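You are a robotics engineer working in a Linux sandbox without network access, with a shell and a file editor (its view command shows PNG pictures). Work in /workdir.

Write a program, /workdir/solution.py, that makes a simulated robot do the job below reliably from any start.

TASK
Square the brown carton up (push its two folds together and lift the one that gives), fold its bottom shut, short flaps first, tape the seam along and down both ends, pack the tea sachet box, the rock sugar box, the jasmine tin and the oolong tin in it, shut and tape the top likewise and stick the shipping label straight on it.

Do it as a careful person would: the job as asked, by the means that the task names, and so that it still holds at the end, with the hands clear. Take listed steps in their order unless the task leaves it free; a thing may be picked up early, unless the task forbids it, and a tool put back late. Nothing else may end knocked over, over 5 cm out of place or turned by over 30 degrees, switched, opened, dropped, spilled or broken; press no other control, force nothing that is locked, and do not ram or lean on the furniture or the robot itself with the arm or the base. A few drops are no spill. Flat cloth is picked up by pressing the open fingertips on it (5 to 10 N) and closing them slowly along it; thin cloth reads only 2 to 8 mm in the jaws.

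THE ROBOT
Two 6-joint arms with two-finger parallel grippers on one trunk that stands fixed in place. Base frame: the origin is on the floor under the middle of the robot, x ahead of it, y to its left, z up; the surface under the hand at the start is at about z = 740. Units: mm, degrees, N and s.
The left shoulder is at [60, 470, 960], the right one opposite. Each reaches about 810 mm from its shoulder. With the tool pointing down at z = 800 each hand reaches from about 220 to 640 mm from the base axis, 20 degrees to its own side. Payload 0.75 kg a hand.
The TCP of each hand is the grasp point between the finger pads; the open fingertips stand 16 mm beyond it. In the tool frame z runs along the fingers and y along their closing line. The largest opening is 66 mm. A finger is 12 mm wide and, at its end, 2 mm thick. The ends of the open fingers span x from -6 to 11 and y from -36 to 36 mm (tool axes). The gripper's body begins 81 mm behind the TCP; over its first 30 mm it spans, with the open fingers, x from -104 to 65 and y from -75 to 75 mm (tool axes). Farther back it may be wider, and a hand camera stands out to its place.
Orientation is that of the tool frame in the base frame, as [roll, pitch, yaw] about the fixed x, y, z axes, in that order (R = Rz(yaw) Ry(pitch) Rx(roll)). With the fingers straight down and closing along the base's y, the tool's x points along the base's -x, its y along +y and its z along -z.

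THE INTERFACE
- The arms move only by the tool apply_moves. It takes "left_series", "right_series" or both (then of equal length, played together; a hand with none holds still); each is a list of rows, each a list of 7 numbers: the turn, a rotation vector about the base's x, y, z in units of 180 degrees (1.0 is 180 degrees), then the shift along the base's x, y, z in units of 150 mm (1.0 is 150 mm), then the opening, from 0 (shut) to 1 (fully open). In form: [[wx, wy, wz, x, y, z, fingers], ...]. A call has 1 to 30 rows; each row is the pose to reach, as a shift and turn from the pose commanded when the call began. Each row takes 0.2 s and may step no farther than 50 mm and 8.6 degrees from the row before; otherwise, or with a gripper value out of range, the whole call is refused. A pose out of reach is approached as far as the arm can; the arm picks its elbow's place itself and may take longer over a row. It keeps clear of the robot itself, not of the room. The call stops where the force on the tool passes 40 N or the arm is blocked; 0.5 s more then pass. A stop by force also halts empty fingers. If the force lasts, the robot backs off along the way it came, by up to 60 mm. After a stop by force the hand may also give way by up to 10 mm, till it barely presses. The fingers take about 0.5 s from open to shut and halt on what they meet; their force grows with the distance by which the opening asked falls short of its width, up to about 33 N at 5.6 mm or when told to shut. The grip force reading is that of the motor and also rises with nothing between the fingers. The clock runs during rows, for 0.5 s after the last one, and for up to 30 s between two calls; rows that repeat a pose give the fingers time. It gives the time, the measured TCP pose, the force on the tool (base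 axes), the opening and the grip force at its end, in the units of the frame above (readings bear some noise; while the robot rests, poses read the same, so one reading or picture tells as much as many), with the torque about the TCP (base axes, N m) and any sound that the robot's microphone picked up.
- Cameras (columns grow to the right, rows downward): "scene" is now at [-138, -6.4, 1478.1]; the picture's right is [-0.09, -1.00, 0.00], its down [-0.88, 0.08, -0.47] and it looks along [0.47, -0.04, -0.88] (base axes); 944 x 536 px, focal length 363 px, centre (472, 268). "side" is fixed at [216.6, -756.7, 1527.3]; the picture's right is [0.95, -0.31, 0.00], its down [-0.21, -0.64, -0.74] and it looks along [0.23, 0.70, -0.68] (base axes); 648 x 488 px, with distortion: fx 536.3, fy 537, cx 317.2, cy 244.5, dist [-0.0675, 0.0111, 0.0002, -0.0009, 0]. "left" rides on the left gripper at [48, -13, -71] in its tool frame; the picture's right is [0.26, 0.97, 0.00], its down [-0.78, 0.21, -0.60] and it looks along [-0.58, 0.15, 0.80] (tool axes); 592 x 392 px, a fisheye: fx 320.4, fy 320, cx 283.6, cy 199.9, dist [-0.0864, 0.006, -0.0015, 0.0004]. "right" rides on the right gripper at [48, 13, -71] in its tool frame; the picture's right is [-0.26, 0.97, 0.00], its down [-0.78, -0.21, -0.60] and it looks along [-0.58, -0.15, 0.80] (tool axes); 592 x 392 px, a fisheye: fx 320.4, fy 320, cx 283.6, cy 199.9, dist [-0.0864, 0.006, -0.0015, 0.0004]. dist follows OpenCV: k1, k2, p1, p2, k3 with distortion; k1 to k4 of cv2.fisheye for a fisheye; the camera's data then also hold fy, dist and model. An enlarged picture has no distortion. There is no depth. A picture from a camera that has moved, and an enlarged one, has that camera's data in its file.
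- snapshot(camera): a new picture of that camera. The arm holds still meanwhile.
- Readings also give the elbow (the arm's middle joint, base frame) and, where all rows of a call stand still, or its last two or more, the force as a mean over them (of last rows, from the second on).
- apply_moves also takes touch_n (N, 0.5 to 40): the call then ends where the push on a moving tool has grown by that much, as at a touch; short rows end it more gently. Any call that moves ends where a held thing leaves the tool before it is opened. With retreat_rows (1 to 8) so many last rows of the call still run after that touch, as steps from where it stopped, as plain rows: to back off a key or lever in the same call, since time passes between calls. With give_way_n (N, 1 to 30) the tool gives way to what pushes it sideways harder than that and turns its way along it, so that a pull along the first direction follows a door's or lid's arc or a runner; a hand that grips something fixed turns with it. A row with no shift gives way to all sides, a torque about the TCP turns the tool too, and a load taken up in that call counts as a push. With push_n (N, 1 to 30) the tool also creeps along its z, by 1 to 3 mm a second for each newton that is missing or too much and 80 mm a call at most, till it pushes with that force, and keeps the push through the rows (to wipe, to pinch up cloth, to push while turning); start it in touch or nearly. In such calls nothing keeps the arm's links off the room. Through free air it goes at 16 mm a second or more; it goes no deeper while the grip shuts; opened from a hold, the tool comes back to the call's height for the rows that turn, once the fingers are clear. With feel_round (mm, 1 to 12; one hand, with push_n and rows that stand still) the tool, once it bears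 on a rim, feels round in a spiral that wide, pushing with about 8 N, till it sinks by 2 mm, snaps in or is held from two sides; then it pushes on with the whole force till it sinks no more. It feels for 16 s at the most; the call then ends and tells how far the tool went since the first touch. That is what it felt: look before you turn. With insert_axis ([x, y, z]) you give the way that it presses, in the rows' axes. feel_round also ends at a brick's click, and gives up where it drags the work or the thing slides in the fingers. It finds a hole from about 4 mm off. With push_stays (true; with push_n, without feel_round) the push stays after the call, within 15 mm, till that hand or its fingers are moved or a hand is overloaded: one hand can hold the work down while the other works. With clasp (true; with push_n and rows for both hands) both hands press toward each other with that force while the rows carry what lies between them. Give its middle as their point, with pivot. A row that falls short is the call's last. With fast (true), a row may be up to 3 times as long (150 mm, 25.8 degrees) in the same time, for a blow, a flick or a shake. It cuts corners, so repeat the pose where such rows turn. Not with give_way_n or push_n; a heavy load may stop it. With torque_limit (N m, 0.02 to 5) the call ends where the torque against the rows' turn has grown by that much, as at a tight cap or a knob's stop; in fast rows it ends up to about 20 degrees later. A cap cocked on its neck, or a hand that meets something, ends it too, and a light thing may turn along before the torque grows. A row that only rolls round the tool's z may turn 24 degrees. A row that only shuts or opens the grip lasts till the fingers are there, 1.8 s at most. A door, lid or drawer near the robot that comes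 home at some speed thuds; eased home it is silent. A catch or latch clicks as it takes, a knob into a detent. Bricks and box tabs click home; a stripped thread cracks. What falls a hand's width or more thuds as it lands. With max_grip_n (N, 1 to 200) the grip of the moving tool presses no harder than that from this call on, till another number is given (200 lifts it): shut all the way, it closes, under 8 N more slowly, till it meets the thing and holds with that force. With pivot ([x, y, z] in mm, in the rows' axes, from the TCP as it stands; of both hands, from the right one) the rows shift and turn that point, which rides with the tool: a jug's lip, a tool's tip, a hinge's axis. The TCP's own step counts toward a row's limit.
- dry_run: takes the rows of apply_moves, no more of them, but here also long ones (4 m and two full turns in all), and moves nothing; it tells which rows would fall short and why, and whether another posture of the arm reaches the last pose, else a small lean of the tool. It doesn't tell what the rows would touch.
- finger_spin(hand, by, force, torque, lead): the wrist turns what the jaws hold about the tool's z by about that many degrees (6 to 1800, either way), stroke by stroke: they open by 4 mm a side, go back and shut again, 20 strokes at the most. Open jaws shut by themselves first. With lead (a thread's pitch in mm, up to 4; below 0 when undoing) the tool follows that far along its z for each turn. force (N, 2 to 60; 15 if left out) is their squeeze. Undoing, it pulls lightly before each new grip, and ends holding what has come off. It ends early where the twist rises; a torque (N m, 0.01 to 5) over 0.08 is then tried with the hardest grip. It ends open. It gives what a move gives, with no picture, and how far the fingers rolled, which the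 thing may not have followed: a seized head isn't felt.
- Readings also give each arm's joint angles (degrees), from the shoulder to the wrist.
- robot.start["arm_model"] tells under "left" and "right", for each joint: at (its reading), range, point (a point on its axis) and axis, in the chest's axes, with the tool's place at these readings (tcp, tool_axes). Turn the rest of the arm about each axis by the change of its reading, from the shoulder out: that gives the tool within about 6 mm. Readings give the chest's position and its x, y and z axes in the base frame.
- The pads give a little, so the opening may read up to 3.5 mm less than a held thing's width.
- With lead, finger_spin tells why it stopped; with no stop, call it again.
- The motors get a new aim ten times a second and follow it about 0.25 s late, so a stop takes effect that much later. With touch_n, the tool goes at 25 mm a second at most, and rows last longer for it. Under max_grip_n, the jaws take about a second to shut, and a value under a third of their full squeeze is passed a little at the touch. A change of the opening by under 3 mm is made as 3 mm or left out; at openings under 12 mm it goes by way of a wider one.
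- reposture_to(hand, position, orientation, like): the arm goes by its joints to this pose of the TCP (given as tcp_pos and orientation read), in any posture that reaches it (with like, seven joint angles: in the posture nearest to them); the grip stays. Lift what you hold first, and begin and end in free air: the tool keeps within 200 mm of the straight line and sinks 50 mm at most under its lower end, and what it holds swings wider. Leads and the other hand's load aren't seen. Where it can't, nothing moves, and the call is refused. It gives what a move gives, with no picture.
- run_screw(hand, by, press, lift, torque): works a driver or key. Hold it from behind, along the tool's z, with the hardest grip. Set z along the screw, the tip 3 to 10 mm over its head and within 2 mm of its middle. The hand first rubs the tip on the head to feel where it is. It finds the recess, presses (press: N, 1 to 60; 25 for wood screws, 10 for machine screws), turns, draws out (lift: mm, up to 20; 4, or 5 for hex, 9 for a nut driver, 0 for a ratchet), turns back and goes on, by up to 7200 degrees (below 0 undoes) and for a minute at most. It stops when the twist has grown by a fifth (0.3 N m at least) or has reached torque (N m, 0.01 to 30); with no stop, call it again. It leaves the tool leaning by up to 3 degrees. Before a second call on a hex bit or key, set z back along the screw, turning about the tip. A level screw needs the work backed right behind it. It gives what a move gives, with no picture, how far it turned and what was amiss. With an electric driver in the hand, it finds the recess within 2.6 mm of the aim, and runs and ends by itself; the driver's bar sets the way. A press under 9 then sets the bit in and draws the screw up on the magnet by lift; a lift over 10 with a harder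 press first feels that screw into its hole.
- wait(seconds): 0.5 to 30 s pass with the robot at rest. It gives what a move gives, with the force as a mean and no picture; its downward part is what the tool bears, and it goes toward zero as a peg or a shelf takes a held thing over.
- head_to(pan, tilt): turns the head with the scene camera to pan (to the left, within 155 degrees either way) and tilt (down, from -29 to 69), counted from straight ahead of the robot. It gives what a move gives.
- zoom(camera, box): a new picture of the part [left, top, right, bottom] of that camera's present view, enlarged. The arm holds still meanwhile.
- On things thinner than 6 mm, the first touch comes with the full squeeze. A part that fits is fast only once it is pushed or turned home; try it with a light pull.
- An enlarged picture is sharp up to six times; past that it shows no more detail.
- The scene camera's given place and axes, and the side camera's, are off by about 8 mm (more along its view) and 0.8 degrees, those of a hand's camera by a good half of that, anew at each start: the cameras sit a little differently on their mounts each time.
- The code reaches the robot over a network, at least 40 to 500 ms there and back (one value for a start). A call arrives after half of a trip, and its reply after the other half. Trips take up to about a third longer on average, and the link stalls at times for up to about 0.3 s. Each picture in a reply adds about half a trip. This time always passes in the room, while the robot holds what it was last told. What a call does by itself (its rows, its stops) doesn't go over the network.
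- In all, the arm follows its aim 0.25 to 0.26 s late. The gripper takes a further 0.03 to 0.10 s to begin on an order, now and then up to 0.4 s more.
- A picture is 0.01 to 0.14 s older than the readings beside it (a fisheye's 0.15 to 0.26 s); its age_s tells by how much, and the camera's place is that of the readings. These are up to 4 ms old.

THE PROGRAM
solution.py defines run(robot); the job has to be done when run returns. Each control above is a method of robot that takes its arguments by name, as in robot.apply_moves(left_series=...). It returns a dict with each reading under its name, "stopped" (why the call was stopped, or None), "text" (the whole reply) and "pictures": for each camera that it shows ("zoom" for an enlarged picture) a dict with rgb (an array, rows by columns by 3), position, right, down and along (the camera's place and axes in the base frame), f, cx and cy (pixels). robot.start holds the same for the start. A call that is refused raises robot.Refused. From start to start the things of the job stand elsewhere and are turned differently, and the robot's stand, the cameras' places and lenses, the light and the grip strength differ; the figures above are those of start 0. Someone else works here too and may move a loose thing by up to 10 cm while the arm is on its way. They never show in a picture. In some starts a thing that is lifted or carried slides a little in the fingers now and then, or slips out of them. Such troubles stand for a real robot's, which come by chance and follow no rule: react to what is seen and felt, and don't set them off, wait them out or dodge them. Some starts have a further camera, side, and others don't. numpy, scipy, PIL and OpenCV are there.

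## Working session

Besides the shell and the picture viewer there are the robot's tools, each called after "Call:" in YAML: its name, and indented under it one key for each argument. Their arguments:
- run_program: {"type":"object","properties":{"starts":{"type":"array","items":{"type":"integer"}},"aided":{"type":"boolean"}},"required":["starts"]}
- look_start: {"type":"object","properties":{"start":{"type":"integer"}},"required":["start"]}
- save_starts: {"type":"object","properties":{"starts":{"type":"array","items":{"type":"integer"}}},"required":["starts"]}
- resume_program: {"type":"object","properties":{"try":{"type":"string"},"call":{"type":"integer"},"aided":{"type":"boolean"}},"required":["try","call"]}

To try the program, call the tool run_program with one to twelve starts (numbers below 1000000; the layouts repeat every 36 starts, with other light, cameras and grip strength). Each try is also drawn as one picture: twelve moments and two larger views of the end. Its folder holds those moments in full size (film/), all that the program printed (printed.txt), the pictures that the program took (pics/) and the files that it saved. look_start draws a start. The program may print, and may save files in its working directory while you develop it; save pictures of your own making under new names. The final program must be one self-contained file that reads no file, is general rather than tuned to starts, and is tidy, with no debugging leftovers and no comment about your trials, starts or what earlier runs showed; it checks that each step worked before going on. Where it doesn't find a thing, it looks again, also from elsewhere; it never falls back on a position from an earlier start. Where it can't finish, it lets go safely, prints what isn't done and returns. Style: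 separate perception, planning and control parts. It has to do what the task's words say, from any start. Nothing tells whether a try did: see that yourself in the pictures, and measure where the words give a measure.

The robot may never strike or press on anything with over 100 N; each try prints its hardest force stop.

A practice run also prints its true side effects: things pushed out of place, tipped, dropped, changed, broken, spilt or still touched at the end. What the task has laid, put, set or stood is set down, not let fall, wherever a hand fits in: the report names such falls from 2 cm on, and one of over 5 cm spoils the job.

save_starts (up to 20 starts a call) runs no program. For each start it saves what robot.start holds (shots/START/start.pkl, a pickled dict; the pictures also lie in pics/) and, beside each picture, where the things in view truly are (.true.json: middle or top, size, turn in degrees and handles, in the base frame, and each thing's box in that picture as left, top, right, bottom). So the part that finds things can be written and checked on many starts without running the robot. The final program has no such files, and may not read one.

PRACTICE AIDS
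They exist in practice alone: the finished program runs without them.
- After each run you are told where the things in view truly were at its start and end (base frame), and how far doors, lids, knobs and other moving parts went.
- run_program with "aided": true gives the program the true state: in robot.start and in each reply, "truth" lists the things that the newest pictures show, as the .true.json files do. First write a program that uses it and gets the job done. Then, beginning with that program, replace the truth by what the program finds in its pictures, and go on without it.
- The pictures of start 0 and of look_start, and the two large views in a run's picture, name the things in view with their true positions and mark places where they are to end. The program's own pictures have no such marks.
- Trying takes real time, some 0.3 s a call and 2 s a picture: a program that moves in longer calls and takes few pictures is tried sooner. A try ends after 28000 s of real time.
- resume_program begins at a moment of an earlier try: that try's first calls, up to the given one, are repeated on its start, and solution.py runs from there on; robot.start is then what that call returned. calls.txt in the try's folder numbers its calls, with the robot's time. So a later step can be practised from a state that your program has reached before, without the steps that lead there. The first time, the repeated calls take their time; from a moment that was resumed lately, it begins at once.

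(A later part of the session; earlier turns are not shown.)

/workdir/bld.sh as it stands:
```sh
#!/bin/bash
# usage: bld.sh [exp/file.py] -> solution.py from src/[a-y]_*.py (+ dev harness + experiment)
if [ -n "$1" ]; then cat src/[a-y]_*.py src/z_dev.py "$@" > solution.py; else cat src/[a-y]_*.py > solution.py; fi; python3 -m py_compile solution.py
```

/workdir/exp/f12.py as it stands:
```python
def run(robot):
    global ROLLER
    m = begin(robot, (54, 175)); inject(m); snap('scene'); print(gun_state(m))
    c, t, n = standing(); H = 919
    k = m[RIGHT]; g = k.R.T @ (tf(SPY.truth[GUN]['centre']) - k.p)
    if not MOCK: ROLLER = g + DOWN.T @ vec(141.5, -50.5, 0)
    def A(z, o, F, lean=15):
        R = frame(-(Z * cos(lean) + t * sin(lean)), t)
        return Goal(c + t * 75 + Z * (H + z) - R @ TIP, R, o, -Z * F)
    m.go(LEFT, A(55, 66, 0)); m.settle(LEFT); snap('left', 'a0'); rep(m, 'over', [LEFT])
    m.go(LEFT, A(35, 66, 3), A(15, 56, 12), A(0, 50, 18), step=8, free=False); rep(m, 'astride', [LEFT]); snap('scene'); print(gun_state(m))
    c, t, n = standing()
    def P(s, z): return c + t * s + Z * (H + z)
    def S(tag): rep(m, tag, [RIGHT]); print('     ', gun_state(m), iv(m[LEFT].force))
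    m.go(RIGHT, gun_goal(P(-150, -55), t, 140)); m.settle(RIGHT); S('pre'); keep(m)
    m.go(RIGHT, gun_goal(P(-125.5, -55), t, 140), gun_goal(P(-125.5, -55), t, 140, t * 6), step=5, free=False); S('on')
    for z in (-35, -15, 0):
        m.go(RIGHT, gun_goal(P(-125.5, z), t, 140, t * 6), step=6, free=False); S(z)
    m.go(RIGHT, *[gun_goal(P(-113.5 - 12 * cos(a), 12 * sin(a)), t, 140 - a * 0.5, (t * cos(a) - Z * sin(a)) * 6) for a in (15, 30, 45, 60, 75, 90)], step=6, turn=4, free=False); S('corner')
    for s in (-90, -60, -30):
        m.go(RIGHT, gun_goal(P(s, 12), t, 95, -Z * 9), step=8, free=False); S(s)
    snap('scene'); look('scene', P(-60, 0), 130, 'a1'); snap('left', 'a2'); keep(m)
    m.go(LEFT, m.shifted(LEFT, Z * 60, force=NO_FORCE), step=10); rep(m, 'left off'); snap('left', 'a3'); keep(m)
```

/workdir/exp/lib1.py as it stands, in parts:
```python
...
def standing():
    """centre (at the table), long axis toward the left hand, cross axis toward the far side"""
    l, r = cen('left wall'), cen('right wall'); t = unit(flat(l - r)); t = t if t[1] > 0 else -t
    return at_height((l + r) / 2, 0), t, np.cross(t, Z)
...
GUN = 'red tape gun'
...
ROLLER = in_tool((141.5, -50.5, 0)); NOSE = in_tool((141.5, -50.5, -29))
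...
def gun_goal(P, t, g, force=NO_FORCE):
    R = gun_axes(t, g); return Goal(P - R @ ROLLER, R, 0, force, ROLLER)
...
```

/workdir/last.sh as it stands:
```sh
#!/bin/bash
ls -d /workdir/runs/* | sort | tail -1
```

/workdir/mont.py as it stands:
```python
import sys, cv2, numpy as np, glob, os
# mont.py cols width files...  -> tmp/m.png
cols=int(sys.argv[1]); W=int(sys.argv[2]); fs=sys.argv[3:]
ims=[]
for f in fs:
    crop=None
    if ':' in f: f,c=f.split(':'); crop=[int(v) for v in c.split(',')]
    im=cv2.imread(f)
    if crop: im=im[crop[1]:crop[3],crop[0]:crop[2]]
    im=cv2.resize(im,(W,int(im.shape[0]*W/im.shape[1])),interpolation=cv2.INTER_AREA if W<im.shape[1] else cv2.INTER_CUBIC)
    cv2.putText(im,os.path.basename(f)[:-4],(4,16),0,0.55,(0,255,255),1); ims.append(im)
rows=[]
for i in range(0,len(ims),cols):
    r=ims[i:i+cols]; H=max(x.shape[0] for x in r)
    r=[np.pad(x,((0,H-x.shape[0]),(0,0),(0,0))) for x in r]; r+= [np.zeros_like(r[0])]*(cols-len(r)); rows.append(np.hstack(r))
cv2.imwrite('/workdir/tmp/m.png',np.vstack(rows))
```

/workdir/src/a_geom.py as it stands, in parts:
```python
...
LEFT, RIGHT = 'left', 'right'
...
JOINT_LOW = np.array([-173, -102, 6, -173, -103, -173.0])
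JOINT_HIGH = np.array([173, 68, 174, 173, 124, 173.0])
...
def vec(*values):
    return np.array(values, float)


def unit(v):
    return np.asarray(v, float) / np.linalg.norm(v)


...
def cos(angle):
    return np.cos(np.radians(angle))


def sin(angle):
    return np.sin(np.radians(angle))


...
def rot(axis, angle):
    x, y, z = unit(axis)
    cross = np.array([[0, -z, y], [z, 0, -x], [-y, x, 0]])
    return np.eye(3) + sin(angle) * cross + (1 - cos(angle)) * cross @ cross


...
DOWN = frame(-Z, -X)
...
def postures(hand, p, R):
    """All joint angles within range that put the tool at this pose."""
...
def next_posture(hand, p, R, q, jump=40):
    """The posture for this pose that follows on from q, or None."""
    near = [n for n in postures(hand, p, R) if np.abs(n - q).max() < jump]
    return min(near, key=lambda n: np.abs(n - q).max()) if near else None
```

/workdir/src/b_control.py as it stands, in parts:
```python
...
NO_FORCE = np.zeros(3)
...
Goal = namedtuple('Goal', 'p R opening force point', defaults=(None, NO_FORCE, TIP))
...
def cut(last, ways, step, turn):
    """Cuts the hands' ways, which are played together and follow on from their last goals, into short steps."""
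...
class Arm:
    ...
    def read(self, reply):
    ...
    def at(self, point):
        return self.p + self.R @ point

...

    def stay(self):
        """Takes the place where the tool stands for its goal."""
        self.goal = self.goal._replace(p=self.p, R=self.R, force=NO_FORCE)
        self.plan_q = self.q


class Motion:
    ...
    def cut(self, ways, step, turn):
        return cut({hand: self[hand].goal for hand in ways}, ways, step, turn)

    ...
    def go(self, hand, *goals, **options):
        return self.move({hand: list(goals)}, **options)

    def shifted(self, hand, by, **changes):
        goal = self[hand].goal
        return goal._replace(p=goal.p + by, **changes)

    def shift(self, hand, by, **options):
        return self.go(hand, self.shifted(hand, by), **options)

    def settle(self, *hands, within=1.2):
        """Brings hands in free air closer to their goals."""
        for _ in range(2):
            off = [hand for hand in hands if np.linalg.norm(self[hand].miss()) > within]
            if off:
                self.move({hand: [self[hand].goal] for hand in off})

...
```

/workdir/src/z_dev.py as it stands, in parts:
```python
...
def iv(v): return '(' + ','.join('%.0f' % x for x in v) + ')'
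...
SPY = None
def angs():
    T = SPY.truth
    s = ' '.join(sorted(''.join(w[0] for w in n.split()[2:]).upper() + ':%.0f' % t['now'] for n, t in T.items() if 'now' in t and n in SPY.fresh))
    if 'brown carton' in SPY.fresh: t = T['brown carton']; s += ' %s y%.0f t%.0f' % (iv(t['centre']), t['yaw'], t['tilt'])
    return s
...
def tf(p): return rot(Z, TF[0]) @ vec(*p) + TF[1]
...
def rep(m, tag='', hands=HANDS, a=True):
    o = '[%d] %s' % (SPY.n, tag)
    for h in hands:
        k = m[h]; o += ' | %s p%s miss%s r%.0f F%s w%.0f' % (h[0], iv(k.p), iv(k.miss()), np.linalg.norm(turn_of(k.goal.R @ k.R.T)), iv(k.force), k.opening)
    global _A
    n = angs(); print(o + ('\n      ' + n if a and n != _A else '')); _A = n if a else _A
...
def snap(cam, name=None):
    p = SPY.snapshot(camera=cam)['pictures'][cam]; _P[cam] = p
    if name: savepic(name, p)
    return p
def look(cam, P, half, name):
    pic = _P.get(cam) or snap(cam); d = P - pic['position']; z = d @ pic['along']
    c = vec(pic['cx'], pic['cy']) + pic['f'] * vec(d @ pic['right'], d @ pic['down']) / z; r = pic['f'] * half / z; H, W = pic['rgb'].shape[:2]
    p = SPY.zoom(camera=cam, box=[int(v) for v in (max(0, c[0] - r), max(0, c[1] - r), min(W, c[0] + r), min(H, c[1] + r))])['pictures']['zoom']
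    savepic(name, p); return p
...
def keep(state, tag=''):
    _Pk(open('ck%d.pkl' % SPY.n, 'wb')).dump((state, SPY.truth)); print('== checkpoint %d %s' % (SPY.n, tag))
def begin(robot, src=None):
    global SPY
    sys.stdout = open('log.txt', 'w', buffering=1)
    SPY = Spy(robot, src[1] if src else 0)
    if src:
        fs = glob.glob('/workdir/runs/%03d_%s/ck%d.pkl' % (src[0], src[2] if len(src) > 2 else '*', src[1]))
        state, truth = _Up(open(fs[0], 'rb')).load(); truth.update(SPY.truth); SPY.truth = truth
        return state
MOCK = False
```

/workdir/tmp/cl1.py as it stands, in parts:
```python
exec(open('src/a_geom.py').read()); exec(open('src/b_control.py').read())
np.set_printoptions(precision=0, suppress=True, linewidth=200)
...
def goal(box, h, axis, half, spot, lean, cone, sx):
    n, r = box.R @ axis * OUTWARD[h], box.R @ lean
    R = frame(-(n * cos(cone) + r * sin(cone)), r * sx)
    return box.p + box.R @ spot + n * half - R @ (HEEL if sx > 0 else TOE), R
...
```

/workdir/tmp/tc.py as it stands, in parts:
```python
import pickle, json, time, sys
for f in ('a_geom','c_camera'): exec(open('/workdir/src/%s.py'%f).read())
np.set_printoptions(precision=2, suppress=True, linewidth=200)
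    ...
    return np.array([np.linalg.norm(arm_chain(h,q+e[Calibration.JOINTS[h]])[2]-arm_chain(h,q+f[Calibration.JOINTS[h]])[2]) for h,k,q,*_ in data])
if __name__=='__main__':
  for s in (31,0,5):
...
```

Call:
resume_program:
  try: "054_start31"
  call: 175
  aided: true

```text
start 31: the program ran to its end; ended at 368 s after 23 calls; force stops 1, the hardest at 47 N; side effects: parcel left is still touched; parcel gun is still touched; picture: runs/056_start31/film.png
truly, at the start (base frame, mm): brown carton middle [386.0, -51.0, 742.0], turned -97.0 degrees; tea sachet box middle [402.0, 186.0, 761.0], turned 145.0 degrees; brown carton inside top [342.0, -46.0, 818.0], turned -97.0 degrees; rock sugar box middle [474.0, 331.0, 758.0], turned 97.0 degrees; jasmine tin middle [388.0, 337.0, 761.0], turned 116.0 degrees; oolong tin middle [539.0, 159.0, 761.0], turned 124.0 degrees; shipping label middle [653.0, -323.0, 815.0], turned -103.0 degrees; brown carton back bottom flap middle [280.0, -189.0, 751.0], turned to 0.0 degrees (shut 90.0, open 0.0); brown carton back wall middle [368.0, -200.0, 751.0], turned to 178.0 degrees (shut 90.0, open 0.0); brown carton front bottom flap middle [298.0, -40.0, 742.0], turned to 0.0 degrees (shut 90.0, open 0.0); brown carton left bottom flap middle [306.0, -6.0, 748.0], turned to 0.0 degrees (shut 90.0, open 0.0); brown carton left wall middle [390.0, -16.0, 748.0], turned to 2.0 degrees (shut 90.0, open 0.0); brown carton back top flap middle [456.0, -211.0, 751.0], turned to 0.0 degrees (shut 90.0, open 0.0); brown carton front top flap middle [474.0, -62.0, 742.0], turned to 0.0 degrees (shut 90.0, open 0.0); brown carton left top flap middle [475.0, -26.0, 748.0], turned to 0.0 degrees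 (shut 90.0, open 0.0); red tape gun middle [429.0, -392.0, 769.0], turned -9.0 degrees
truly, at the end (base frame, mm): brown carton middle [277.0, -51.0, 871.0], turned -21.0 degrees; tea sachet box middle [402.0, 186.0, 761.0], turned 145.0 degrees; brown carton inside top [302.0, 21.0, 916.0], turned -21.0 degrees; rock sugar box middle [474.0, 331.0, 758.0], turned 97.0 degrees; jasmine tin middle [388.0, 337.0, 761.0], turned 116.0 degrees; oolong tin middle [539.0, 159.0, 761.0], turned 124.0 degrees; shipping label middle [653.0, -323.0, 815.0], turned -103.0 degrees; brown carton back bottom flap middle [312.0, 70.0, 948.0], turned to 47.3 degrees (shut 90.0, open 0.0); red tape gun middle [437.0, -65.0, 1034.0], turned -38.0 degrees; brown carton front bottom flap middle [283.0, -25.0, 949.0], turned to 45.3 degrees (shut 90.0, open 0.0); brown carton left bottom flap middle [231.0, 50.0, 912.0], turned to 94.0 degrees (shut 90.0, open 0.0); brown carton right bottom flap middle [367.0, -5.0, 923.0], turned to 88.6 degrees (shut 90.0, open 0.0); brown carton back wall middle [326.0, 95.0, 871.0], turned to 87.6 degrees (shut 90.0, open 0.0); brown carton left wall middle [197.0, 61.0, 866.0], turned to 92.4 degrees (shut 90.0, open 0.0); brown carton right wall middle [406.0, -18.0, 877.0], turned to 92.4 degrees (shut 90.0, open 0.0); brown carton back top flap middle [330.0, 94.0, 783.0], turned to -0.9 degrees (shut 90.0, open 0.0)
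truly, parts that move: brown carton back bottom flap turns from 90 (shut) to 0 (open) degrees: 0 at the start, 0 to 90.3 on the way, 47.3 at the end; brown carton back wall turns from 90 (shut) to 0 (open) degrees: 178 at the start, 87.6 to 178 on the way, 87.6 at the end; brown carton front bottom flap turns from 90 (shut) to 0 (open) degrees: 0 at the start, 0 to 90.3 on the way, 45.3 at the end; brown carton left bottom flap turns from 90 (shut) to 0 (open) degrees: 0 at the start, 0 to 94.3 on the way, 94 at the end; brown carton left wall turns from 90 (shut) to 0 (open) degrees: 2 at the start, 2 to 92.4 on the way, 92.4 at the end; brown carton back top flap turns from 90 (shut) to 0 (open) degrees: 0 at the start, -2.2 to 0 on the way, -0.9 at the end; brown carton front top flap turns from 90 (shut) to 0 (open) degrees: 0 at the start, 0 to 6.2 on the way, 4.7 at the end; brown carton left top flap turns from 90 (shut) to 0 (open) degrees: 0 at the start, 0 to 0 on the way, 0 at the end
```

```bash
cd /workdir && R=$(./last.sh) && R=$(ls -dt runs/* | head -1) && echo $R && cat $R/log.txt && python3 mont.py 2 500 $R/a0.png $R/a1.png $R/a2.png $R/a3.png
```

```text
runs/056_start31
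gun(536,-141,1056) y141 t90 in tool (-46,18,-1) roller(474,-97,923) []
[180] over | l p(283,53,991) miss(-1,0,-1) r1 F(0,0,2) w66
      BBF:47 BW:92 FBF:43 LBF:94 LTF:0 LW:88 RBF:88 RW:88 (299,-66,866) y-33 t90
   !! [181] stops so far: 1, the hardest at 47 N
   !! [181] STOP stopped in row 8 (left hand): the force on the tool passed its limit at 47 N (the readings are from after the stop); the commanded pose is now the mea
[181] astride | l p(282,57,942) miss(0,0,0) r0 F(-1,1,7) w56
      BBF:67 BTF:-2 BW:92 FBF:45 LBF:94 LTF:0 LW:88 RBF:89 (292,-82,866) y-31 t90
gun(536,-141,1058) y140 t90 in tool (-47,18,-0) roller(476,-97,925) []
[184] pre | r p(613,-151,959) miss(1,0,0) r0 F(-5,-1,-3) w22
      BBF:66 BTF:-1 BW:92 FBF:45 LBF:94 LTF:0 LW:88 RBF:89 (292,-82,866) y-31 t90
      gun(593,-150,916) y148 t92 in tool (-46,18,-1) roller(467,-75,863) [] (-1,1,3)
== checkpoint 184 
[185] on | r p(592,-139,959) miss(-0,-0,1) r0 F(10,-2,-7) w22
      BBF:66 BTF:-1 BW:93 FBF:45 LBF:94 LTF:0 LW:87 RBF:89 (291,-81,866) y-31 t90
      gun(573,-138,915) y147 t93 in tool (-45,19,-1) roller(446,-63,863) [] (-4,4,4)
[186] -35 | r p(589,-137,973) miss(2,-3,7) r1 F(6,-3,-7) w22
      BBF:66 BTF:-2 BW:93 FBF:45 LBF:94 LTF:0 LW:87 RBF:89 (290,-81,866) y-31 t90
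      gun(571,-136,928) y148 t92 in tool (-46,20,0) roller(443,-64,876) [] (-3,3,5)
[187] -15 | r p(590,-135,994) miss(2,-4,6) r1 F(5,-3,-7) w22
      gun(572,-135,949) y148 t92 in tool (-46,21,-0) roller(444,-62,897) [] (-2,2,3)
[188] 0 | r p(589,-134,1008) miss(3,-6,7) r1 F(4,-2,-8) w22
      BBF:65 BTF:-2 BW:93 FBF:45 LBF:94 LTF:0 LW:87 RBF:89 (289,-81,866) y-32 t90
      gun(571,-134,963) y149 t92 in tool (-46,20,-0) roller(442,-62,910) [] (-1,2,5)
[190] corner | r p(486,-80,1089) miss(-8,0,27) r3 F(6,2,-5) w22
      BBF:63 BTF:-2 BW:93 FBF:45 LBF:94 LTF:0 LW:87 RBF:89 (289,-81,866) y-32 t90
      gun(501,-98,1042) y152 t90 in tool (-46,21,0) roller(436,-66,906) [] (-1,2,5)
   !! [191] heard: rip
[191] -90 | r p(472,-75,1079) miss(-15,6,37) r5 F(8,-1,-4) w22
      BBF:62 BTF:-1 BW:93 FBF:45 LBF:94 LTF:0 LW:87 RBF:89 (278,-80,866) y-35 t90
      gun(489,-95,1032) y-119 t88 in tool (-46,21,1) roller(427,-69,894) [] (-2,2,5)
[192] -60 | r p(445,-61,1078) miss(-14,6,38) r5 F(8,-0,-6) w23
      BBF:53 BTF:-1 BW:90 FBF:45 LBF:94 LTF:0 LW:90 RBF:87 (265,-76,866) y-35 t90
      gun(464,-82,1033) y-70 t87 in tool (-44,24,0) roller(400,-55,893) [] (-2,2,2)
[193] -30 | r p(419,-48,1080) miss(-16,7,37) r6 F(9,-1,-5) w25
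      BBF:52 BTF:-1 BW:88 FBF:45 LBF:94 LTF:0 LW:92 RBF:89 (265,-76,866) y-35 t90
      gun(444,-71,1035) y-43 t87 in tool (-44,28,1) roller(378,-44,894) [] (0,2,3)
== checkpoint 196 
[197] left off | l p(283,56,1010) miss(-1,1,-8) r1 F(-0,-0,-2) w50 | r p(413,-44,1079) miss(-9,2,37) r5 F(7,1,-4) w25
      BBF:47 BTF:-1 BW:88 FBF:45 LBF:94 LTF:0 LW:92 RBF:89 (277,-51,871) y-21 t90
== checkpoint 198 
```

View /workdir/tmp/m.png

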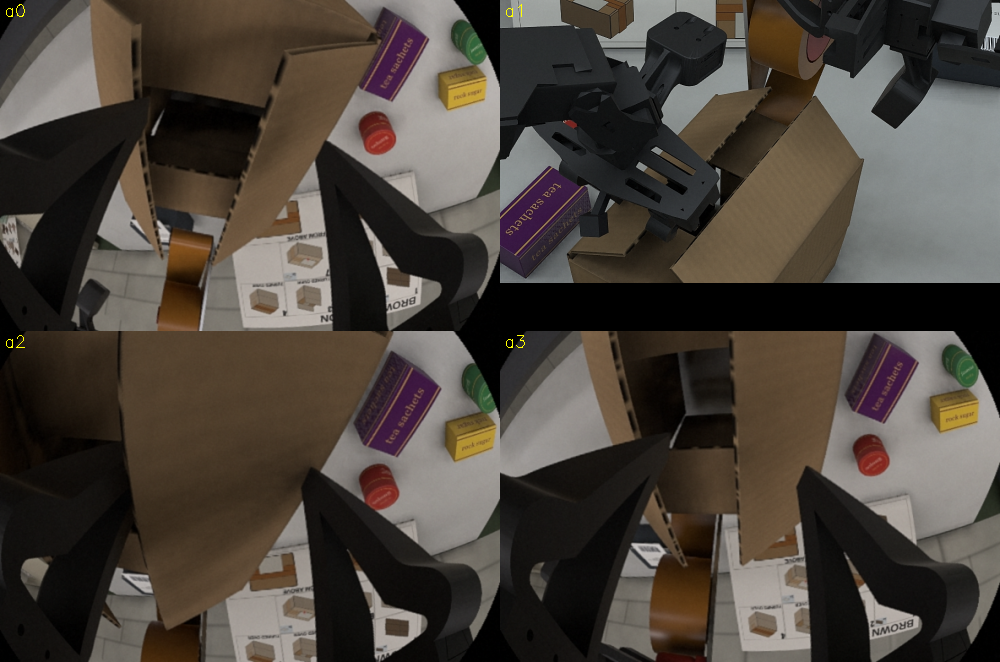

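```bash
cd /workdir && python3 - <<'EOF'
s=open('exp/f12.py').read()
s=s.replace("    m.go(LEFT, A(55, 66, 0)); m.settle(LEFT); snap('left', 'a0'); rep(m, 'over', [LEFT])","    m.shift(LEFT, Z * 30); snap('scene'); c, t, n = standing(); m.go(LEFT, A(75, 66, 0)); m.settle(LEFT); m.go(LEFT, A(62, 66, 0)); snap('left', 'a0'); rep(m, 'over', [LEFT])")
s=s.replace("m.go(LEFT, A(35, 66, 3), A(15, 56, 12), A(0, 50, 18), step=8, free=False); rep(m, 'astride', [LEFT])","""for a in ((45, 66, 0), (32, 64, 5), (15, 56, 12), (0, 52, 18)): m.go(LEFT, A(*a), step=8, free=False); rep(m, 'astride', [LEFT])
    if SPY.truth['brown carton front bottom flap']['now'] < 85 and not MOCK: return
    pass""")
open('exp/f12.py','w').write(s)
EOF
./bld.sh exp/lib1.py exp/f12.py && python3 mock.py 31 | tail -1; echo 'ls -dt /workdir/runs/* | head -1' > last.sh
```

```text
mock ok: calls 25 rows 87
```

Call:
resume_program:
  try: "054_start31"
  call: 175
  aided: true

```text
start 31: the program ran to its end; ended at 375 s after 30 calls; force stops 0; side effects: parcel left is still touched; parcel gun is still touched; picture: runs/057_start31/film.png
truly, at the start (base frame, mm): brown carton middle [386.0, -51.0, 742.0], turned -97.0 degrees; tea sachet box middle [402.0, 186.0, 761.0], turned 145.0 degrees; brown carton inside top [342.0, -46.0, 818.0], turned -97.0 degrees; rock sugar box middle [474.0, 331.0, 758.0], turned 97.0 degrees; jasmine tin middle [388.0, 337.0, 761.0], turned 116.0 degrees; oolong tin middle [539.0, 159.0, 761.0], turned 124.0 degrees; shipping label middle [653.0, -323.0, 815.0], turned -103.0 degrees; brown carton back bottom flap middle [280.0, -189.0, 751.0], turned to 0.0 degrees (shut 90.0, open 0.0); brown carton back wall middle [368.0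, -200.0, 751.0], turned to 178.0 degrees (shut 90.0, open 0.0); brown carton front bottom flap middle [298.0, -40.0, 742.0], turned to 0.0 degrees (shut 90.0, open 0.0); brown carton left bottom flap middle [306.0, -6.0, 748.0], turned to 0.0 degrees (shut 90.0, open 0.0); brown carton left wall middle [390.0, -16.0, 748.0], turned to 2.0 degrees (shut 90.0, open 0.0); brown carton back top flap middle [456.0, -211.0, 751.0], turned to 0.0 degrees (shut 90.0, open 0.0); brown carton front top flap middle [474.0, -62.0, 742.0], turned to 0.0 degrees (shut 90.0, open 0.0); brown carton left top flap middle [475.0, -26.0, 748.0], turned to 0.0 degrees (shut 90.0, open 0.0); red tape gun middle [429.0, -392.0, 769.0], turned -9.0 degrees
truly, at the end (base frame, mm): brown carton middle [278.0, -8.0, 867.0], turned -22.0 degrees; tea sachet box middle [402.0, 186.0, 761.0], turned 145.0 degrees; brown carton inside top [306.0, 64.0, 912.0], turned -22.0 degrees; rock sugar box middle [474.0, 331.0, 758.0], turned 97.0 degrees; jasmine tin middle [388.0, 337.0, 761.0], turned 116.0 degrees; oolong tin middle [539.0, 159.0, 761.0], turned 124.0 degrees; shipping label middle [653.0, -323.0, 815.0], turned -103.0 degrees; brown carton front bottom flap middle [289.0, 21.0, 940.0], turned to 53.4 degrees (shut 90.0, open 0.0); red tape gun middle [438.0, -56.0, 1025.0], turned 7.0 degrees; brown carton back bottom flap middle [324.0, 106.0, 941.0], turned to 53.2 degrees (shut 90.0, open 0.0); brown carton left bottom flap middle [238.0, 91.0, 911.0], turned to 94.1 degrees (shut 90.0, open 0.0); brown carton right bottom flap middle [375.0, 36.0, 916.0], turned to 87.4 degrees (shut 90.0, open 0.0); brown carton back wall middle [336.0, 135.0, 867.0], turned to 90.4 degrees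 (shut 90.0, open 0.0); brown carton left wall middle [203.0, 106.0, 866.0], turned to 89.7 degrees (shut 90.0, open 0.0); brown carton right wall middle [411.0, 21.0, 868.0], turned to 89.6 degrees (shut 90.0, open 0.0); brown carton front top flap middle [279.0, -5.0, 778.0], turned to 3.9 degrees (shut 90.0, open 0.0)
truly, parts that move: brown carton back bottom flap turns from 90 (shut) to 0 (open) degrees: 0 at the start, 0 to 90.4 on the way, 53.2 at the end; brown carton back wall turns from 90 (shut) to 0 (open) degrees: 178 at the start, 90.4 to 178 on the way, 90.4 at the end; brown carton front bottom flap turns from 90 (shut) to 0 (open) degrees: 0 at the start, 0 to 90.5 on the way, 53.4 at the end; brown carton left bottom flap turns from 90 (shut) to 0 (open) degrees: 0 at the start, 0 to 94.3 on the way, 94.1 at the end; brown carton left wall turns from 90 (shut) to 0 (open) degrees: 2 at the start, 2 to 89.7 on the way, 89.7 at the end; brown carton back top flap turns from 90 (shut) to 0 (open) degrees: 0 at the start, 0 to 0 on the way, 0 at the end; brown carton front top flap turns from 90 (shut) to 0 (open) degrees: 0 at the start, 0 to 5.1 on the way, 3.9 at the end; brown carton left top flap turns from 90 (shut) to 0 (open) degrees: 0 at the start, 0 to 0 on the way, 0 at the end
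```

```bash
cd /workdir && R=$(./last.sh) && echo $R && cat $R/log.txt && python3 mont.py 2 500 $R/a?.png
```

```text
/workdir/runs/057_start31
gun(536,-141,1056) y141 t90 in tool (-46,18,-1) roller(474,-97,923) []
[183] over | l p(282,54,997) miss(-1,-1,-1) r0 F(1,-0,1) w66
      BBF:47 BW:92 FBF:44 LBF:94 LTF:0 LW:88 RBF:88 RW:88 (302,-61,866) y-36 t90
[184] astride | l p(282,53,980) miss(0,0,-0) r0 F(-0,-0,3) w66
      BBF:47 BW:92 FBF:47 LBF:94 LTF:0 LW:88 RBF:88 RW:88 (303,-60,866) y-36 t90
[185] astride | l p(282,55,963) miss(-0,-2,3) r1 F(-0,0,6) w66
      BBF:58 BW:92 FBF:62 FTF:4 LBF:94 LTF:0 LW:88 RBF:88 (303,-60,866) y-36 t90
[186] astride | l p(281,56,938) miss(1,-4,12) r2 F(2,-2,11) w56
      BBF:88 BW:92 FBF:90 FTF:4 LBF:94 LTF:0 LW:88 RBF:90 (303,-59,867) y-36 t90
[187] astride | l p(279,54,936) miss(2,-1,-1) r0 F(-2,-2,38) w53
      BBF:90 BW:92 FBF:90 FTF:5 LBF:94 LTF:0 LW:88 RBF:92 (302,-61,866) y-36 t90
gun(536,-142,1060) y138 t91 in tool (-47,18,-1) roller(476,-97,927) []
[191] pre | r p(603,-175,959) miss(0,-0,1) r0 F(-4,-1,-2) w22
      gun(583,-172,916) y140 t92 in tool (-46,17,-2) roller(468,-81,863) [] (-2,-2,37)
== checkpoint 191 
[192] on | r p(582,-159,958) miss(1,-2,2) r0 F(8,-2,-6) w22
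      gun(564,-155,914) y140 t92 in tool (-46,19,-1) roller(448,-65,861) [] (-1,1,37)
   !! [193] heard: rip
[193] -35 | r p(580,-156,972) miss(3,-5,8) r1 F(4,-5,-8) w22
      gun(563,-154,927) y141 t91 in tool (-45,20,-1) roller(446,-64,873) [] (-2,-0,36)
[194] -15 | r p(580,-155,994) miss(3,-7,6) r1 F(4,-3,-8) w22
      gun(564,-153,949) y141 t92 in tool (-45,20,-1) roller(446,-63,895) [] (-1,-2,36)
[195] 0 | r p(580,-155,1009) miss(3,-7,6) r1 F(4,-3,-7) w22
      gun(564,-153,964) y140 t92 in tool (-45,21,-1) roller(446,-63,911) [] (-1,-2,35)
[197] corner | r p(486,-86,1088) miss(-7,-1,28) r3 F(6,2,-6) w22
      gun(499,-105,1041) y149 t90 in tool (-46,20,1) roller(439,-67,905) [] (-0,-2,33)
[198] -90 | r p(473,-79,1078) miss(-14,6,39) r6 F(8,-0,-4) w22
      gun(489,-101,1032) y-81 t89 in tool (-45,22,1) roller(431,-69,892) [] (-2,-0,34)
[199] -60 | r p(449,-61,1077) miss(-14,6,40) r6 F(9,-2,-5) w24
      gun(471,-87,1032) y-45 t89 in tool (-44,28,1) roller(409,-53,891) [] (-2,-0,34)
[200] -30 | r p(427,-46,1077) miss(-17,8,40) r7 F(10,-2,-6) w27
      BBF:90 BW:92 FBF:90 FTF:5 LBF:94 LTF:0 LW:88 RBF:92 (302,-60,866) y-36 t90
      gun(455,-75,1035) y-41 t89 in tool (-41,33,2) roller(390,-40,890) [] (-3,0,35)
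== checkpoint 203 
[204] left off | l p(281,52,995) miss(1,1,-0) r0 F(0,-0,-1) w52 | r p(417,-38,1077) miss(-6,-1,40) r5 F(5,1,-5) w24
      BBF:53 BW:90 FBF:53 FTF:4 LBF:94 LW:90 RBF:87 RW:90 (278,-8,867) y-22 t90
== checkpoint 205 
```

View /workdir/tmp/m.png

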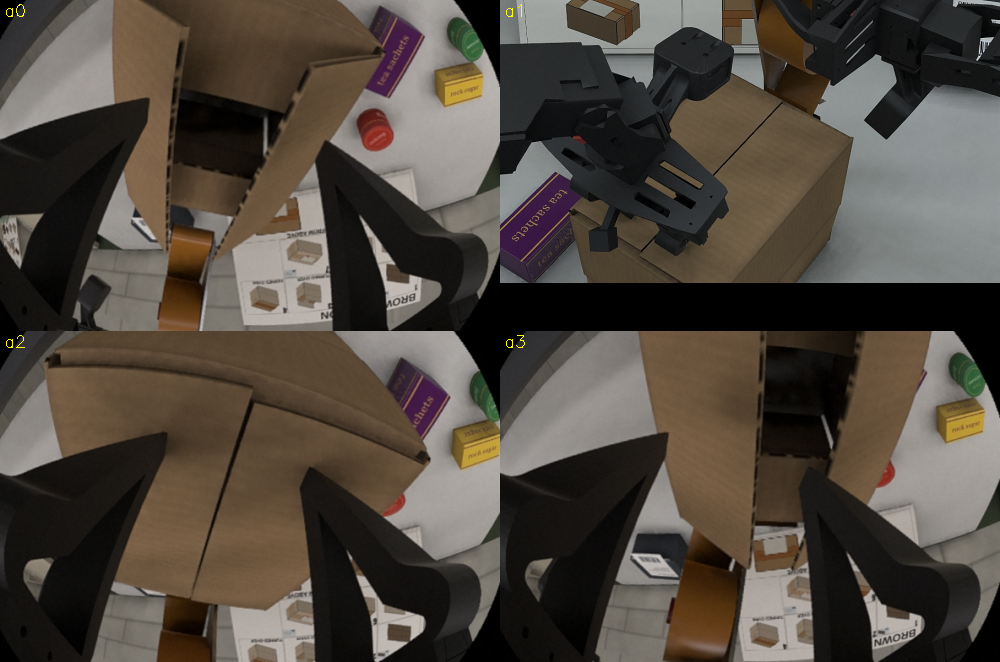

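```bash
cd /workdir && python3 - <<'EOF'
s=open('src/b_control.py').read()
s=s.replace('''    def stay(self):''','''    def learn_across(self, normal):
        """The same for a tool that bears on something with this normal: only what it misses by across that."""
        miss = self.miss(self.goal.point)
        self.trim = self.trim[0] + 0.8 * (miss - normal * (miss @ normal)), self.trim[1]

    def stay(self):''')
open('src/b_control.py','w').write(s)
EOF
cat > exp/f13.py <<'EOF'
def run(robot):
    m = begin(robot, (57, 191)); snap('scene')
    c, t, n = standing(); H = 919
    def P(s, z): return c + t * s + Z * (H + z)
    def loc(p): return iv(vec((p - c) @ t, (p - c) @ n, p[2] - H))
    def S(tag):
        k = m[RIGHT]; print('[%d]' % SPY.n, tag, 'roller', loc(k.at(ROLLER)), 'F', iv(vec(k.force @ t, k.force @ n, k.force[2])), 'w%.1f' % k.opening, 'in tool', iv(k.R.T @ (tf(SPY.truth[GUN]['centre']) - k.p)), 'LF', iv(m[LEFT].force), angs()[-60:] if 'all' in tag else '')
    def roll(s, z, g, F=NO_FORCE, step=6, tag=''):
        m.go(RIGHT, gun_goal(P(s, z), t, g, F), step=step, turn=4, free=False); m[RIGHT].learn_across(unit(F) if F.any() else NO_FORCE); S('%d %d %s' % (s, z, tag))
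    m.go(LEFT, m.shifted(LEFT, Z * 0, force=-Z * 12), free=False)
    roll(-125.5, -55, 140); roll(-125.5, -55, 140, t * 5)
    for z in (-40, -20, -3): roll(-125.5, z, 140, t * 5)
    roll(-125, 10, 130); roll(-120, 19, 110); roll(-106, 18, 90); roll(-106, 12, 90, -Z * 7)
    for s in (-90, -65, -40): roll(s, 12, 90, -Z * 8, 8, 'all')
    snap('scene'); look('scene', P(-60, 0), 130, 'a0'); snap('left', 'a1'); keep(m)
    m.go(LEFT, m.shifted(LEFT, Z * 60, force=NO_FORCE), step=10); S('left off all'); snap('left', 'a2'); keep(m)
    m.go(LEFT, m.shifted(LEFT, Z * 60 + n * 170 + t * 50)); keep(m)
    for s in (-15, 15, 50, 80, 105): roll(s, 12, 70, -Z * 9, 8, 'all')
    snap('scene'); look('scene', P(0, 0), 150, 'a3'); keep(m)
EOF
./bld.sh exp/lib1.py exp/f13.py && python3 mock.py 31 | tail -1
```

```text
== checkpoint 210 Traceback (most recent call last):
  File "/workdir/mock.py", line 40, in <module>
    G['MOCK'] = True; r = Robot(); G['run'](r); print('mock ok: calls', r.calls, 'rows', r.rows)
                                   ~~~~~~~~^^^
  File "solution.py", line 742, in run
    for s in (-15, 15, 50, 80, 105): roll(s, 12, 70, -Z * 9, 8, 'all')
                                     ~~~~^^^^^^^^^^^^^^^^^^^^^^^^^^^^^
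  File "solution.py", line 733, in roll
    m.go(RIGHT, gun_goal(P(s, z), t, g, F), step=step, turn=4, free=False); m[RIGHT].learn_across(unit(F) if F.any() else NO_FORCE); S('%d %d %s' % (s, z, tag))
    ~~~~^^^^^^^^^^^^^^^^^^^^^^^^^^^^^^^^^^^^^^^^^^^^^^^^^^^^^^^^^^^^^^^^^^
  File "solution.py", line 370, in go
    return self.move({hand: list(goals)}, **options)
           ~~~~~~~~~^^^^^^^^^^^^^^^^^^^^^^^^^^^^^^^^
  File "/workdir/mock.py", line 33, in move
    r = mv(self, ways, *a, **{**k, 'free': False})
  File "solution.py", line 300, in move
    plans = {hand: self[hand].plan(goals) for hand, goals in self.cut(ways, step, turn).items()}
                   ~~~~~~~~~~~~~~~^^^^^^^
  File "solution.py", line 246, in plan
    raise Unreachable(f'the {self.hand} arm cannot reach {np.round(goal.p)}')
<run_path>.Unreachable: the right arm cannot reach [ 395.  -25. 1118.]
```

Call:
resume_program:
  try: "057_start31"
  call: 191
  aided: true

```text
start 31: the program crashed; ended at 380 s after 20 calls; force stops 0; side effects: parcel gun is still touched; picture: runs/058_start31/film.png
truly, at the start (base frame, mm): brown carton middle [386.0, -51.0, 742.0], turned -97.0 degrees; tea sachet box middle [402.0, 186.0, 761.0], turned 145.0 degrees; brown carton inside top [342.0, -46.0, 818.0], turned -97.0 degrees; rock sugar box middle [474.0, 331.0, 758.0], turned 97.0 degrees; jasmine tin middle [388.0, 337.0, 761.0], turned 116.0 degrees; oolong tin middle [539.0, 159.0, 761.0], turned 124.0 degrees; shipping label middle [653.0, -323.0, 815.0], turned -103.0 degrees; brown carton back bottom flap middle [280.0, -189.0, 751.0], turned to 0.0 degrees (shut 90.0, open 0.0); brown carton back wall middle [368.0, -200.0, 751.0], turned to 178.0 degrees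 (shut 90.0, open 0.0); brown carton front bottom flap middle [298.0, -40.0, 742.0], turned to 0.0 degrees (shut 90.0, open 0.0); brown carton left bottom flap middle [306.0, -6.0, 748.0], turned to 0.0 degrees (shut 90.0, open 0.0); brown carton left wall middle [390.0, -16.0, 748.0], turned to 2.0 degrees (shut 90.0, open 0.0); brown carton back top flap middle [456.0, -211.0, 751.0], turned to 0.0 degrees (shut 90.0, open 0.0); brown carton front top flap middle [474.0, -62.0, 742.0], turned to 0.0 degrees (shut 90.0, open 0.0); brown carton left top flap middle [475.0, -26.0, 748.0], turned to 0.0 degrees (shut 90.0, open 0.0); red tape gun middle [429.0, -392.0, 769.0], turned -9.0 degrees
truly, at the end (base frame, mm): brown carton middle [302.0, -61.0, 866.0], turned -36.0 degrees; tea sachet box middle [402.0, 186.0, 761.0], turned 145.0 degrees; brown carton inside top [347.0, 1.0, 911.0], turned -36.0 degrees; rock sugar box middle [474.0, 331.0, 758.0], turned 97.0 degrees; jasmine tin middle [388.0, 337.0, 761.0], turned 116.0 degrees; oolong tin middle [539.0, 159.0, 761.0], turned 124.0 degrees; shipping label middle [653.0, -323.0, 815.0], turned -103.0 degrees; red tape gun middle [427.0, -52.0, 1070.0], turned 88.0 degrees; brown carton right bottom flap middle [409.0, -43.0, 911.0], turned to 93.0 degrees (shut 90.0, open 0.0); brown carton back bottom flap middle [374.0, 30.0, 917.0], turned to 90.4 degrees (shut 90.0, open 0.0); brown carton front bottom flap middle [324.0, -30.0, 917.0], turned to 90.6 degrees (shut 90.0, open 0.0); brown carton left bottom flap middle [289.0, 43.0, 909.0], turned to 96.6 degrees (shut 90.0, open 0.0); brown carton back wall middle [396.0, 61.0, 866.0], turned to 91.7 degrees (shut 90.0, open 0.0); brown carton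 left wall middle [259.0, 66.0, 866.0], turned to 88.3 degrees (shut 90.0, open 0.0); brown carton right wall middle [439.0, -66.0, 866.0], turned to 88.3 degrees (shut 90.0, open 0.0); brown carton back top flap middle [397.0, 61.0, 778.0], turned to -0.8 degrees (shut 90.0, open 0.0)
truly, parts that move: brown carton back bottom flap turns from 90 (shut) to 0 (open) degrees: 0 at the start, 0 to 90.4 on the way, 90.4 at the end; brown carton back wall turns from 90 (shut) to 0 (open) degrees: 178 at the start, 91.5 to 178 on the way, 91.7 at the end; brown carton front bottom flap turns from 90 (shut) to 0 (open) degrees: 0 at the start, 0 to 90.6 on the way, 90.6 at the end; brown carton left bottom flap turns from 90 (shut) to 0 (open) degrees: 0 at the start, 0 to 96.6 on the way, 96.6 at the end; brown carton left wall turns from 90 (shut) to 0 (open) degrees: 2 at the start, 2 to 88.5 on the way, 88.3 at the end; brown carton back top flap turns from 90 (shut) to 0 (open) degrees: 0 at the start, -0.8 to 0 on the way, -0.8 at the end; brown carton front top flap turns from 90 (shut) to 0 (open) degrees: 0 at the start, 0 to 5.3 on the way, 5.3 at the end; brown carton left top flap turns from 90 (shut) to 0 (open) degrees: 0 at the start, 0 to 0 on the way, 0 at the end
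Traceback (most recent call last):
  File "solution.py", line 742, in run
    for s in (-15, 15, 50, 80, 105): roll(s, 12, 70, -Z * 9, 8, 'all')
                                     ~~~~^^^^^^^^^^^^^^^^^^^^^^^^^^^^^
  File "solution.py", line 733, in roll
    m.go(RIGHT, gun_goal(P(s, z), t, g, F), step=step, turn=4, free=False); m[RIGHT].learn_across(unit(F) if F.any() else NO_FORCE); S('%d %d %s' % (s, z, tag))
    ~~~~^^^^^^^^^^^^^^^^^^^^^^^^^^^^^^^^^^^^^^^^^^^^^^^^^^^^^^^^^^^^^^^^^^
  File "solution.py", line 370, in go
    return self.move({hand: list(goals)}, **options)
           ~~~~~~~~~^^^^^^^^^^^^^^^^^^^^^^^^^^^^^^^^
  File "solution.py", line 300, in move
    plans = {hand: self[hand].plan(goals) for hand, goals in self.cut(ways, step, turn).items()}
                   ~~~~~~~~~~~~~~~^^^^^^^
  File "solution.py", line 246, in plan
    raise Unreachable(f'the {self.hand} arm cannot reach {np.round(goal.p)}')
<run_path>.Unreachable: the right arm cannot reach [ 395.  -25. 1118.]
```

```bash
cd /workdir && R=$(./last.sh) && echo $R && cat $R/log.txt && python3 mont.py 2 500 $R/a?.png
```

```text
/workdir/runs/058_start31
[194] -125 -55  roller (-129,2,-58) F (-5,3,-6) w21.8 in tool (-51,17,-0) LF (-3,2,28) 
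[195] -125 -55  roller (-127,1,-56) F (-9,3,-6) w21.8 in tool (-51,19,1) LF (-3,2,28) 
[196] -125 -40  roller (-123,-2,-45) F (-8,3,-7) w22.0 in tool (-50,21,0) LF (-2,2,28) 
   !! [197] heard: rip
[197] -125 -20  roller (-122,-1,-22) F (-6,-0,-8) w22.1 in tool (-50,21,0) LF (-3,2,27) 
[198] -125 -3  roller (-123,1,-4) F (-6,0,-7) w22.1 in tool (-50,21,0) LF (-3,2,27) 
[199] -125 10  roller (-122,0,15) F (-3,3,-6) w22.1 in tool (-50,22,0) LF (-2,2,26) 
[200] -120 19  roller (-118,1,22) F (-2,4,-6) w21.8 in tool (-51,20,0) LF (-2,1,26) 
[201] -106 18  roller (-105,0,18) F (-2,5,-4) w21.8 in tool (-51,19,1) LF (-2,2,25) 
[202] -106 12  roller (-106,0,17) F (-2,3,12) w21.8 in tool (-51,18,1) LF (-2,0,23) 
[203] -90 12 all roller (-93,-2,17) F (-2,3,9) w21.8 in tool (-51,18,1) LF (-2,1,24) BF:91 FTF:5 LBF:96 LTF:0 LW:88 RBF:93 (302,-61,866) y-36 t90
[204] -65 12 all roller (-64,-1,17) F (-2,3,9) w21.8 in tool (-52,18,0) LF (-3,2,24) BF:91 FTF:5 LBF:96 LTF:0 LW:88 RBF:93 (302,-61,866) y-36 t90
[205] -40 12 all roller (-41,-1,16) F (-3,3,8) w21.8 in tool (-52,18,2) LF (-2,2,25) BF:91 FTF:5 LBF:96 LTF:0 LW:88 RBF:93 (302,-61,866) y-36 t90
== checkpoint 208 
[209] left off all roller (-39,-1,16) F (-2,4,9) w21.8 in tool (-51,18,1) LF (0,0,-2) BF:91 LBF:97 LTF:0 LW:88 RBF:93 RW:88 (302,-61,866) y-36 t90
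== checkpoint 210 
== checkpoint 211 
```

View /workdir/tmp/m.png

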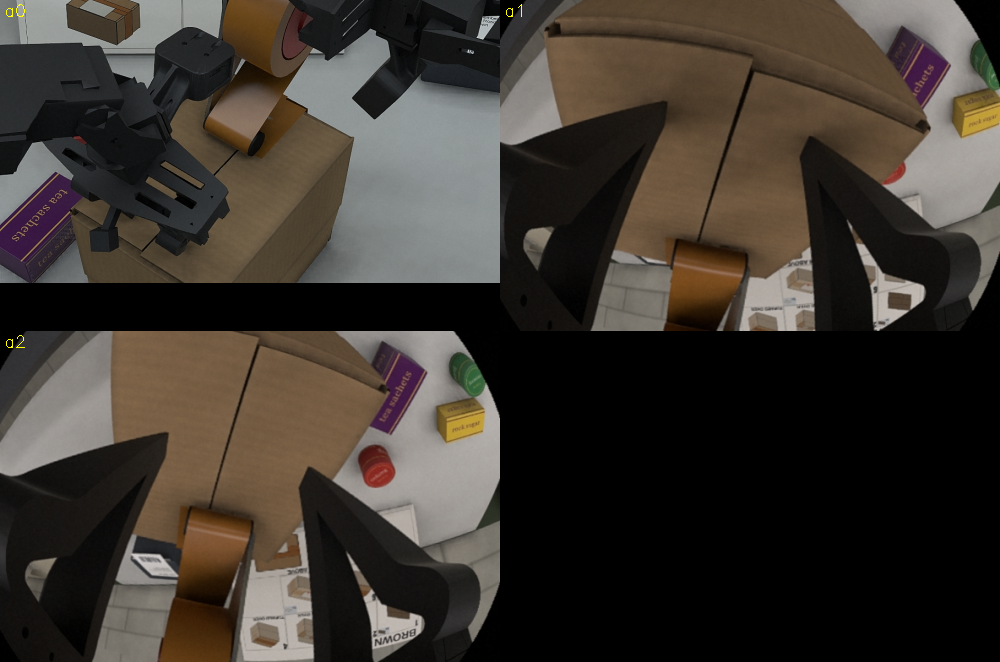

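```bash
cd /workdir && cat > tmp/tp.py <<'EOF'
for f in ('a_geom','b_control'): exec(open('/workdir/src/%s.py'%f).read())
np.set_printoptions(precision=0, suppress=True, linewidth=200)
def path(c,beta,H,tilt,W=None):
    t=vec(-cos(beta),sin(beta),0); Rt=DOWN@rot(Y,-tilt); RO=Rt.T@vec(187.5,-32.7,2); out=[]
    for s,z,g in W or [(-150,-55,140),(-125,-55,140),(-125,0,140),(-106,18,90),(-40,12,90),(-15,12,70),(105,12,65),(125,18,45),(125.5,0,30),(125.5,-55,20),(125.5,-55,58)]:
        x=-(t*cos(g)+Z*sin(g)); zz=np.cross(Z,t); R=np.column_stack([x,np.cross(zz,x),zz])@Rt
        out.append(Goal(c+t*s+Z*(H+z)-R@RO,R,0))
    return [out[0]]+cut({RIGHT:out[0]},{RIGHT:out[1:]},12,3)[RIGHT]
def trace(P):
    res=[]
    for q in postures(RIGHT,P[0].p,P[0].R):
        Q=[q]
        for g in P[1:]:
            q=next_posture(RIGHT,g.p,g.R,q)
            if q is None: break
            Q.append(q)
        else: res.append(np.array(Q))
    return res
if __name__=='__main__':
  print(DOWN@rot(Y,-20)@Z)
  for tilt in (0,18):
    for H in (919,846):
      for c in (vec(355,0,0),vec(380,-60,0),vec(400,40,0)):
        s='tilt %d H %d c %s: '%(tilt,H,c[:2])
        for beta in (0,10,20,30,40,50,60,70):
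            P=path(c,beta,H,tilt); r=trace(P)
            s+=' | %d:'%beta+','.join('%+.0f/%.0f'%(np.abs(Q[:,4]).min()*np.sign(Q[0,4]),min((Q-JOINT_LOW).min(),(JOINT_HIGH-Q).min())) for Q in r)
        print(s)
EOF
python3 tmp/tp.py
```

```text
[ 0.  0. -1.]
tilt 0 H 919 c [355.   0.]:  | 0: | 10: | 20: | 30: | 40: | 50: | 60: | 70:
tilt 0 H 919 c [380. -60.]:  | 0: | 10: | 20: | 30: | 40: | 50: | 60: | 70:
tilt 0 H 919 c [400.  40.]:  | 0: | 10: | 20: | 30: | 40: | 50: | 60: | 70:
tilt 0 H 846 c [355.   0.]:  | 0: | 10: | 20: | 30: | 40: | 50: | 60: | 70:
tilt 0 H 846 c [380. -60.]:  | 0: | 10: | 20: | 30: | 40: | 50: | 60: | 70:
tilt 0 H 846 c [400.  40.]:  | 0: | 10: | 20: | 30: | 40: | 50: | 60: | 70:
tilt 18 H 919 c [355.   0.]:  | 0: | 10: | 20: | 30: | 40: | 50: | 60: | 70:
tilt 18 H 919 c [380. -60.]:  | 0: | 10: | 20: | 30:+1/19,-1/19 | 40: | 50: | 60: | 70:
tilt 18 H 919 c [400.  40.]:  | 0: | 10: | 20: | 30: | 40: | 50: | 60: | 70:
tilt 18 H 846 c [355.   0.]:  | 0: | 10: | 20: | 30: | 40: | 50: | 60: | 70:
tilt 18 H 846 c [380. -60.]:  | 0: | 10: | 20: | 30: | 40: | 50: | 60: | 70:
tilt 18 H 846 c [400.  40.]:  | 0: | 10: | 20: | 30: | 40: | 50: | 60: | 70:
```

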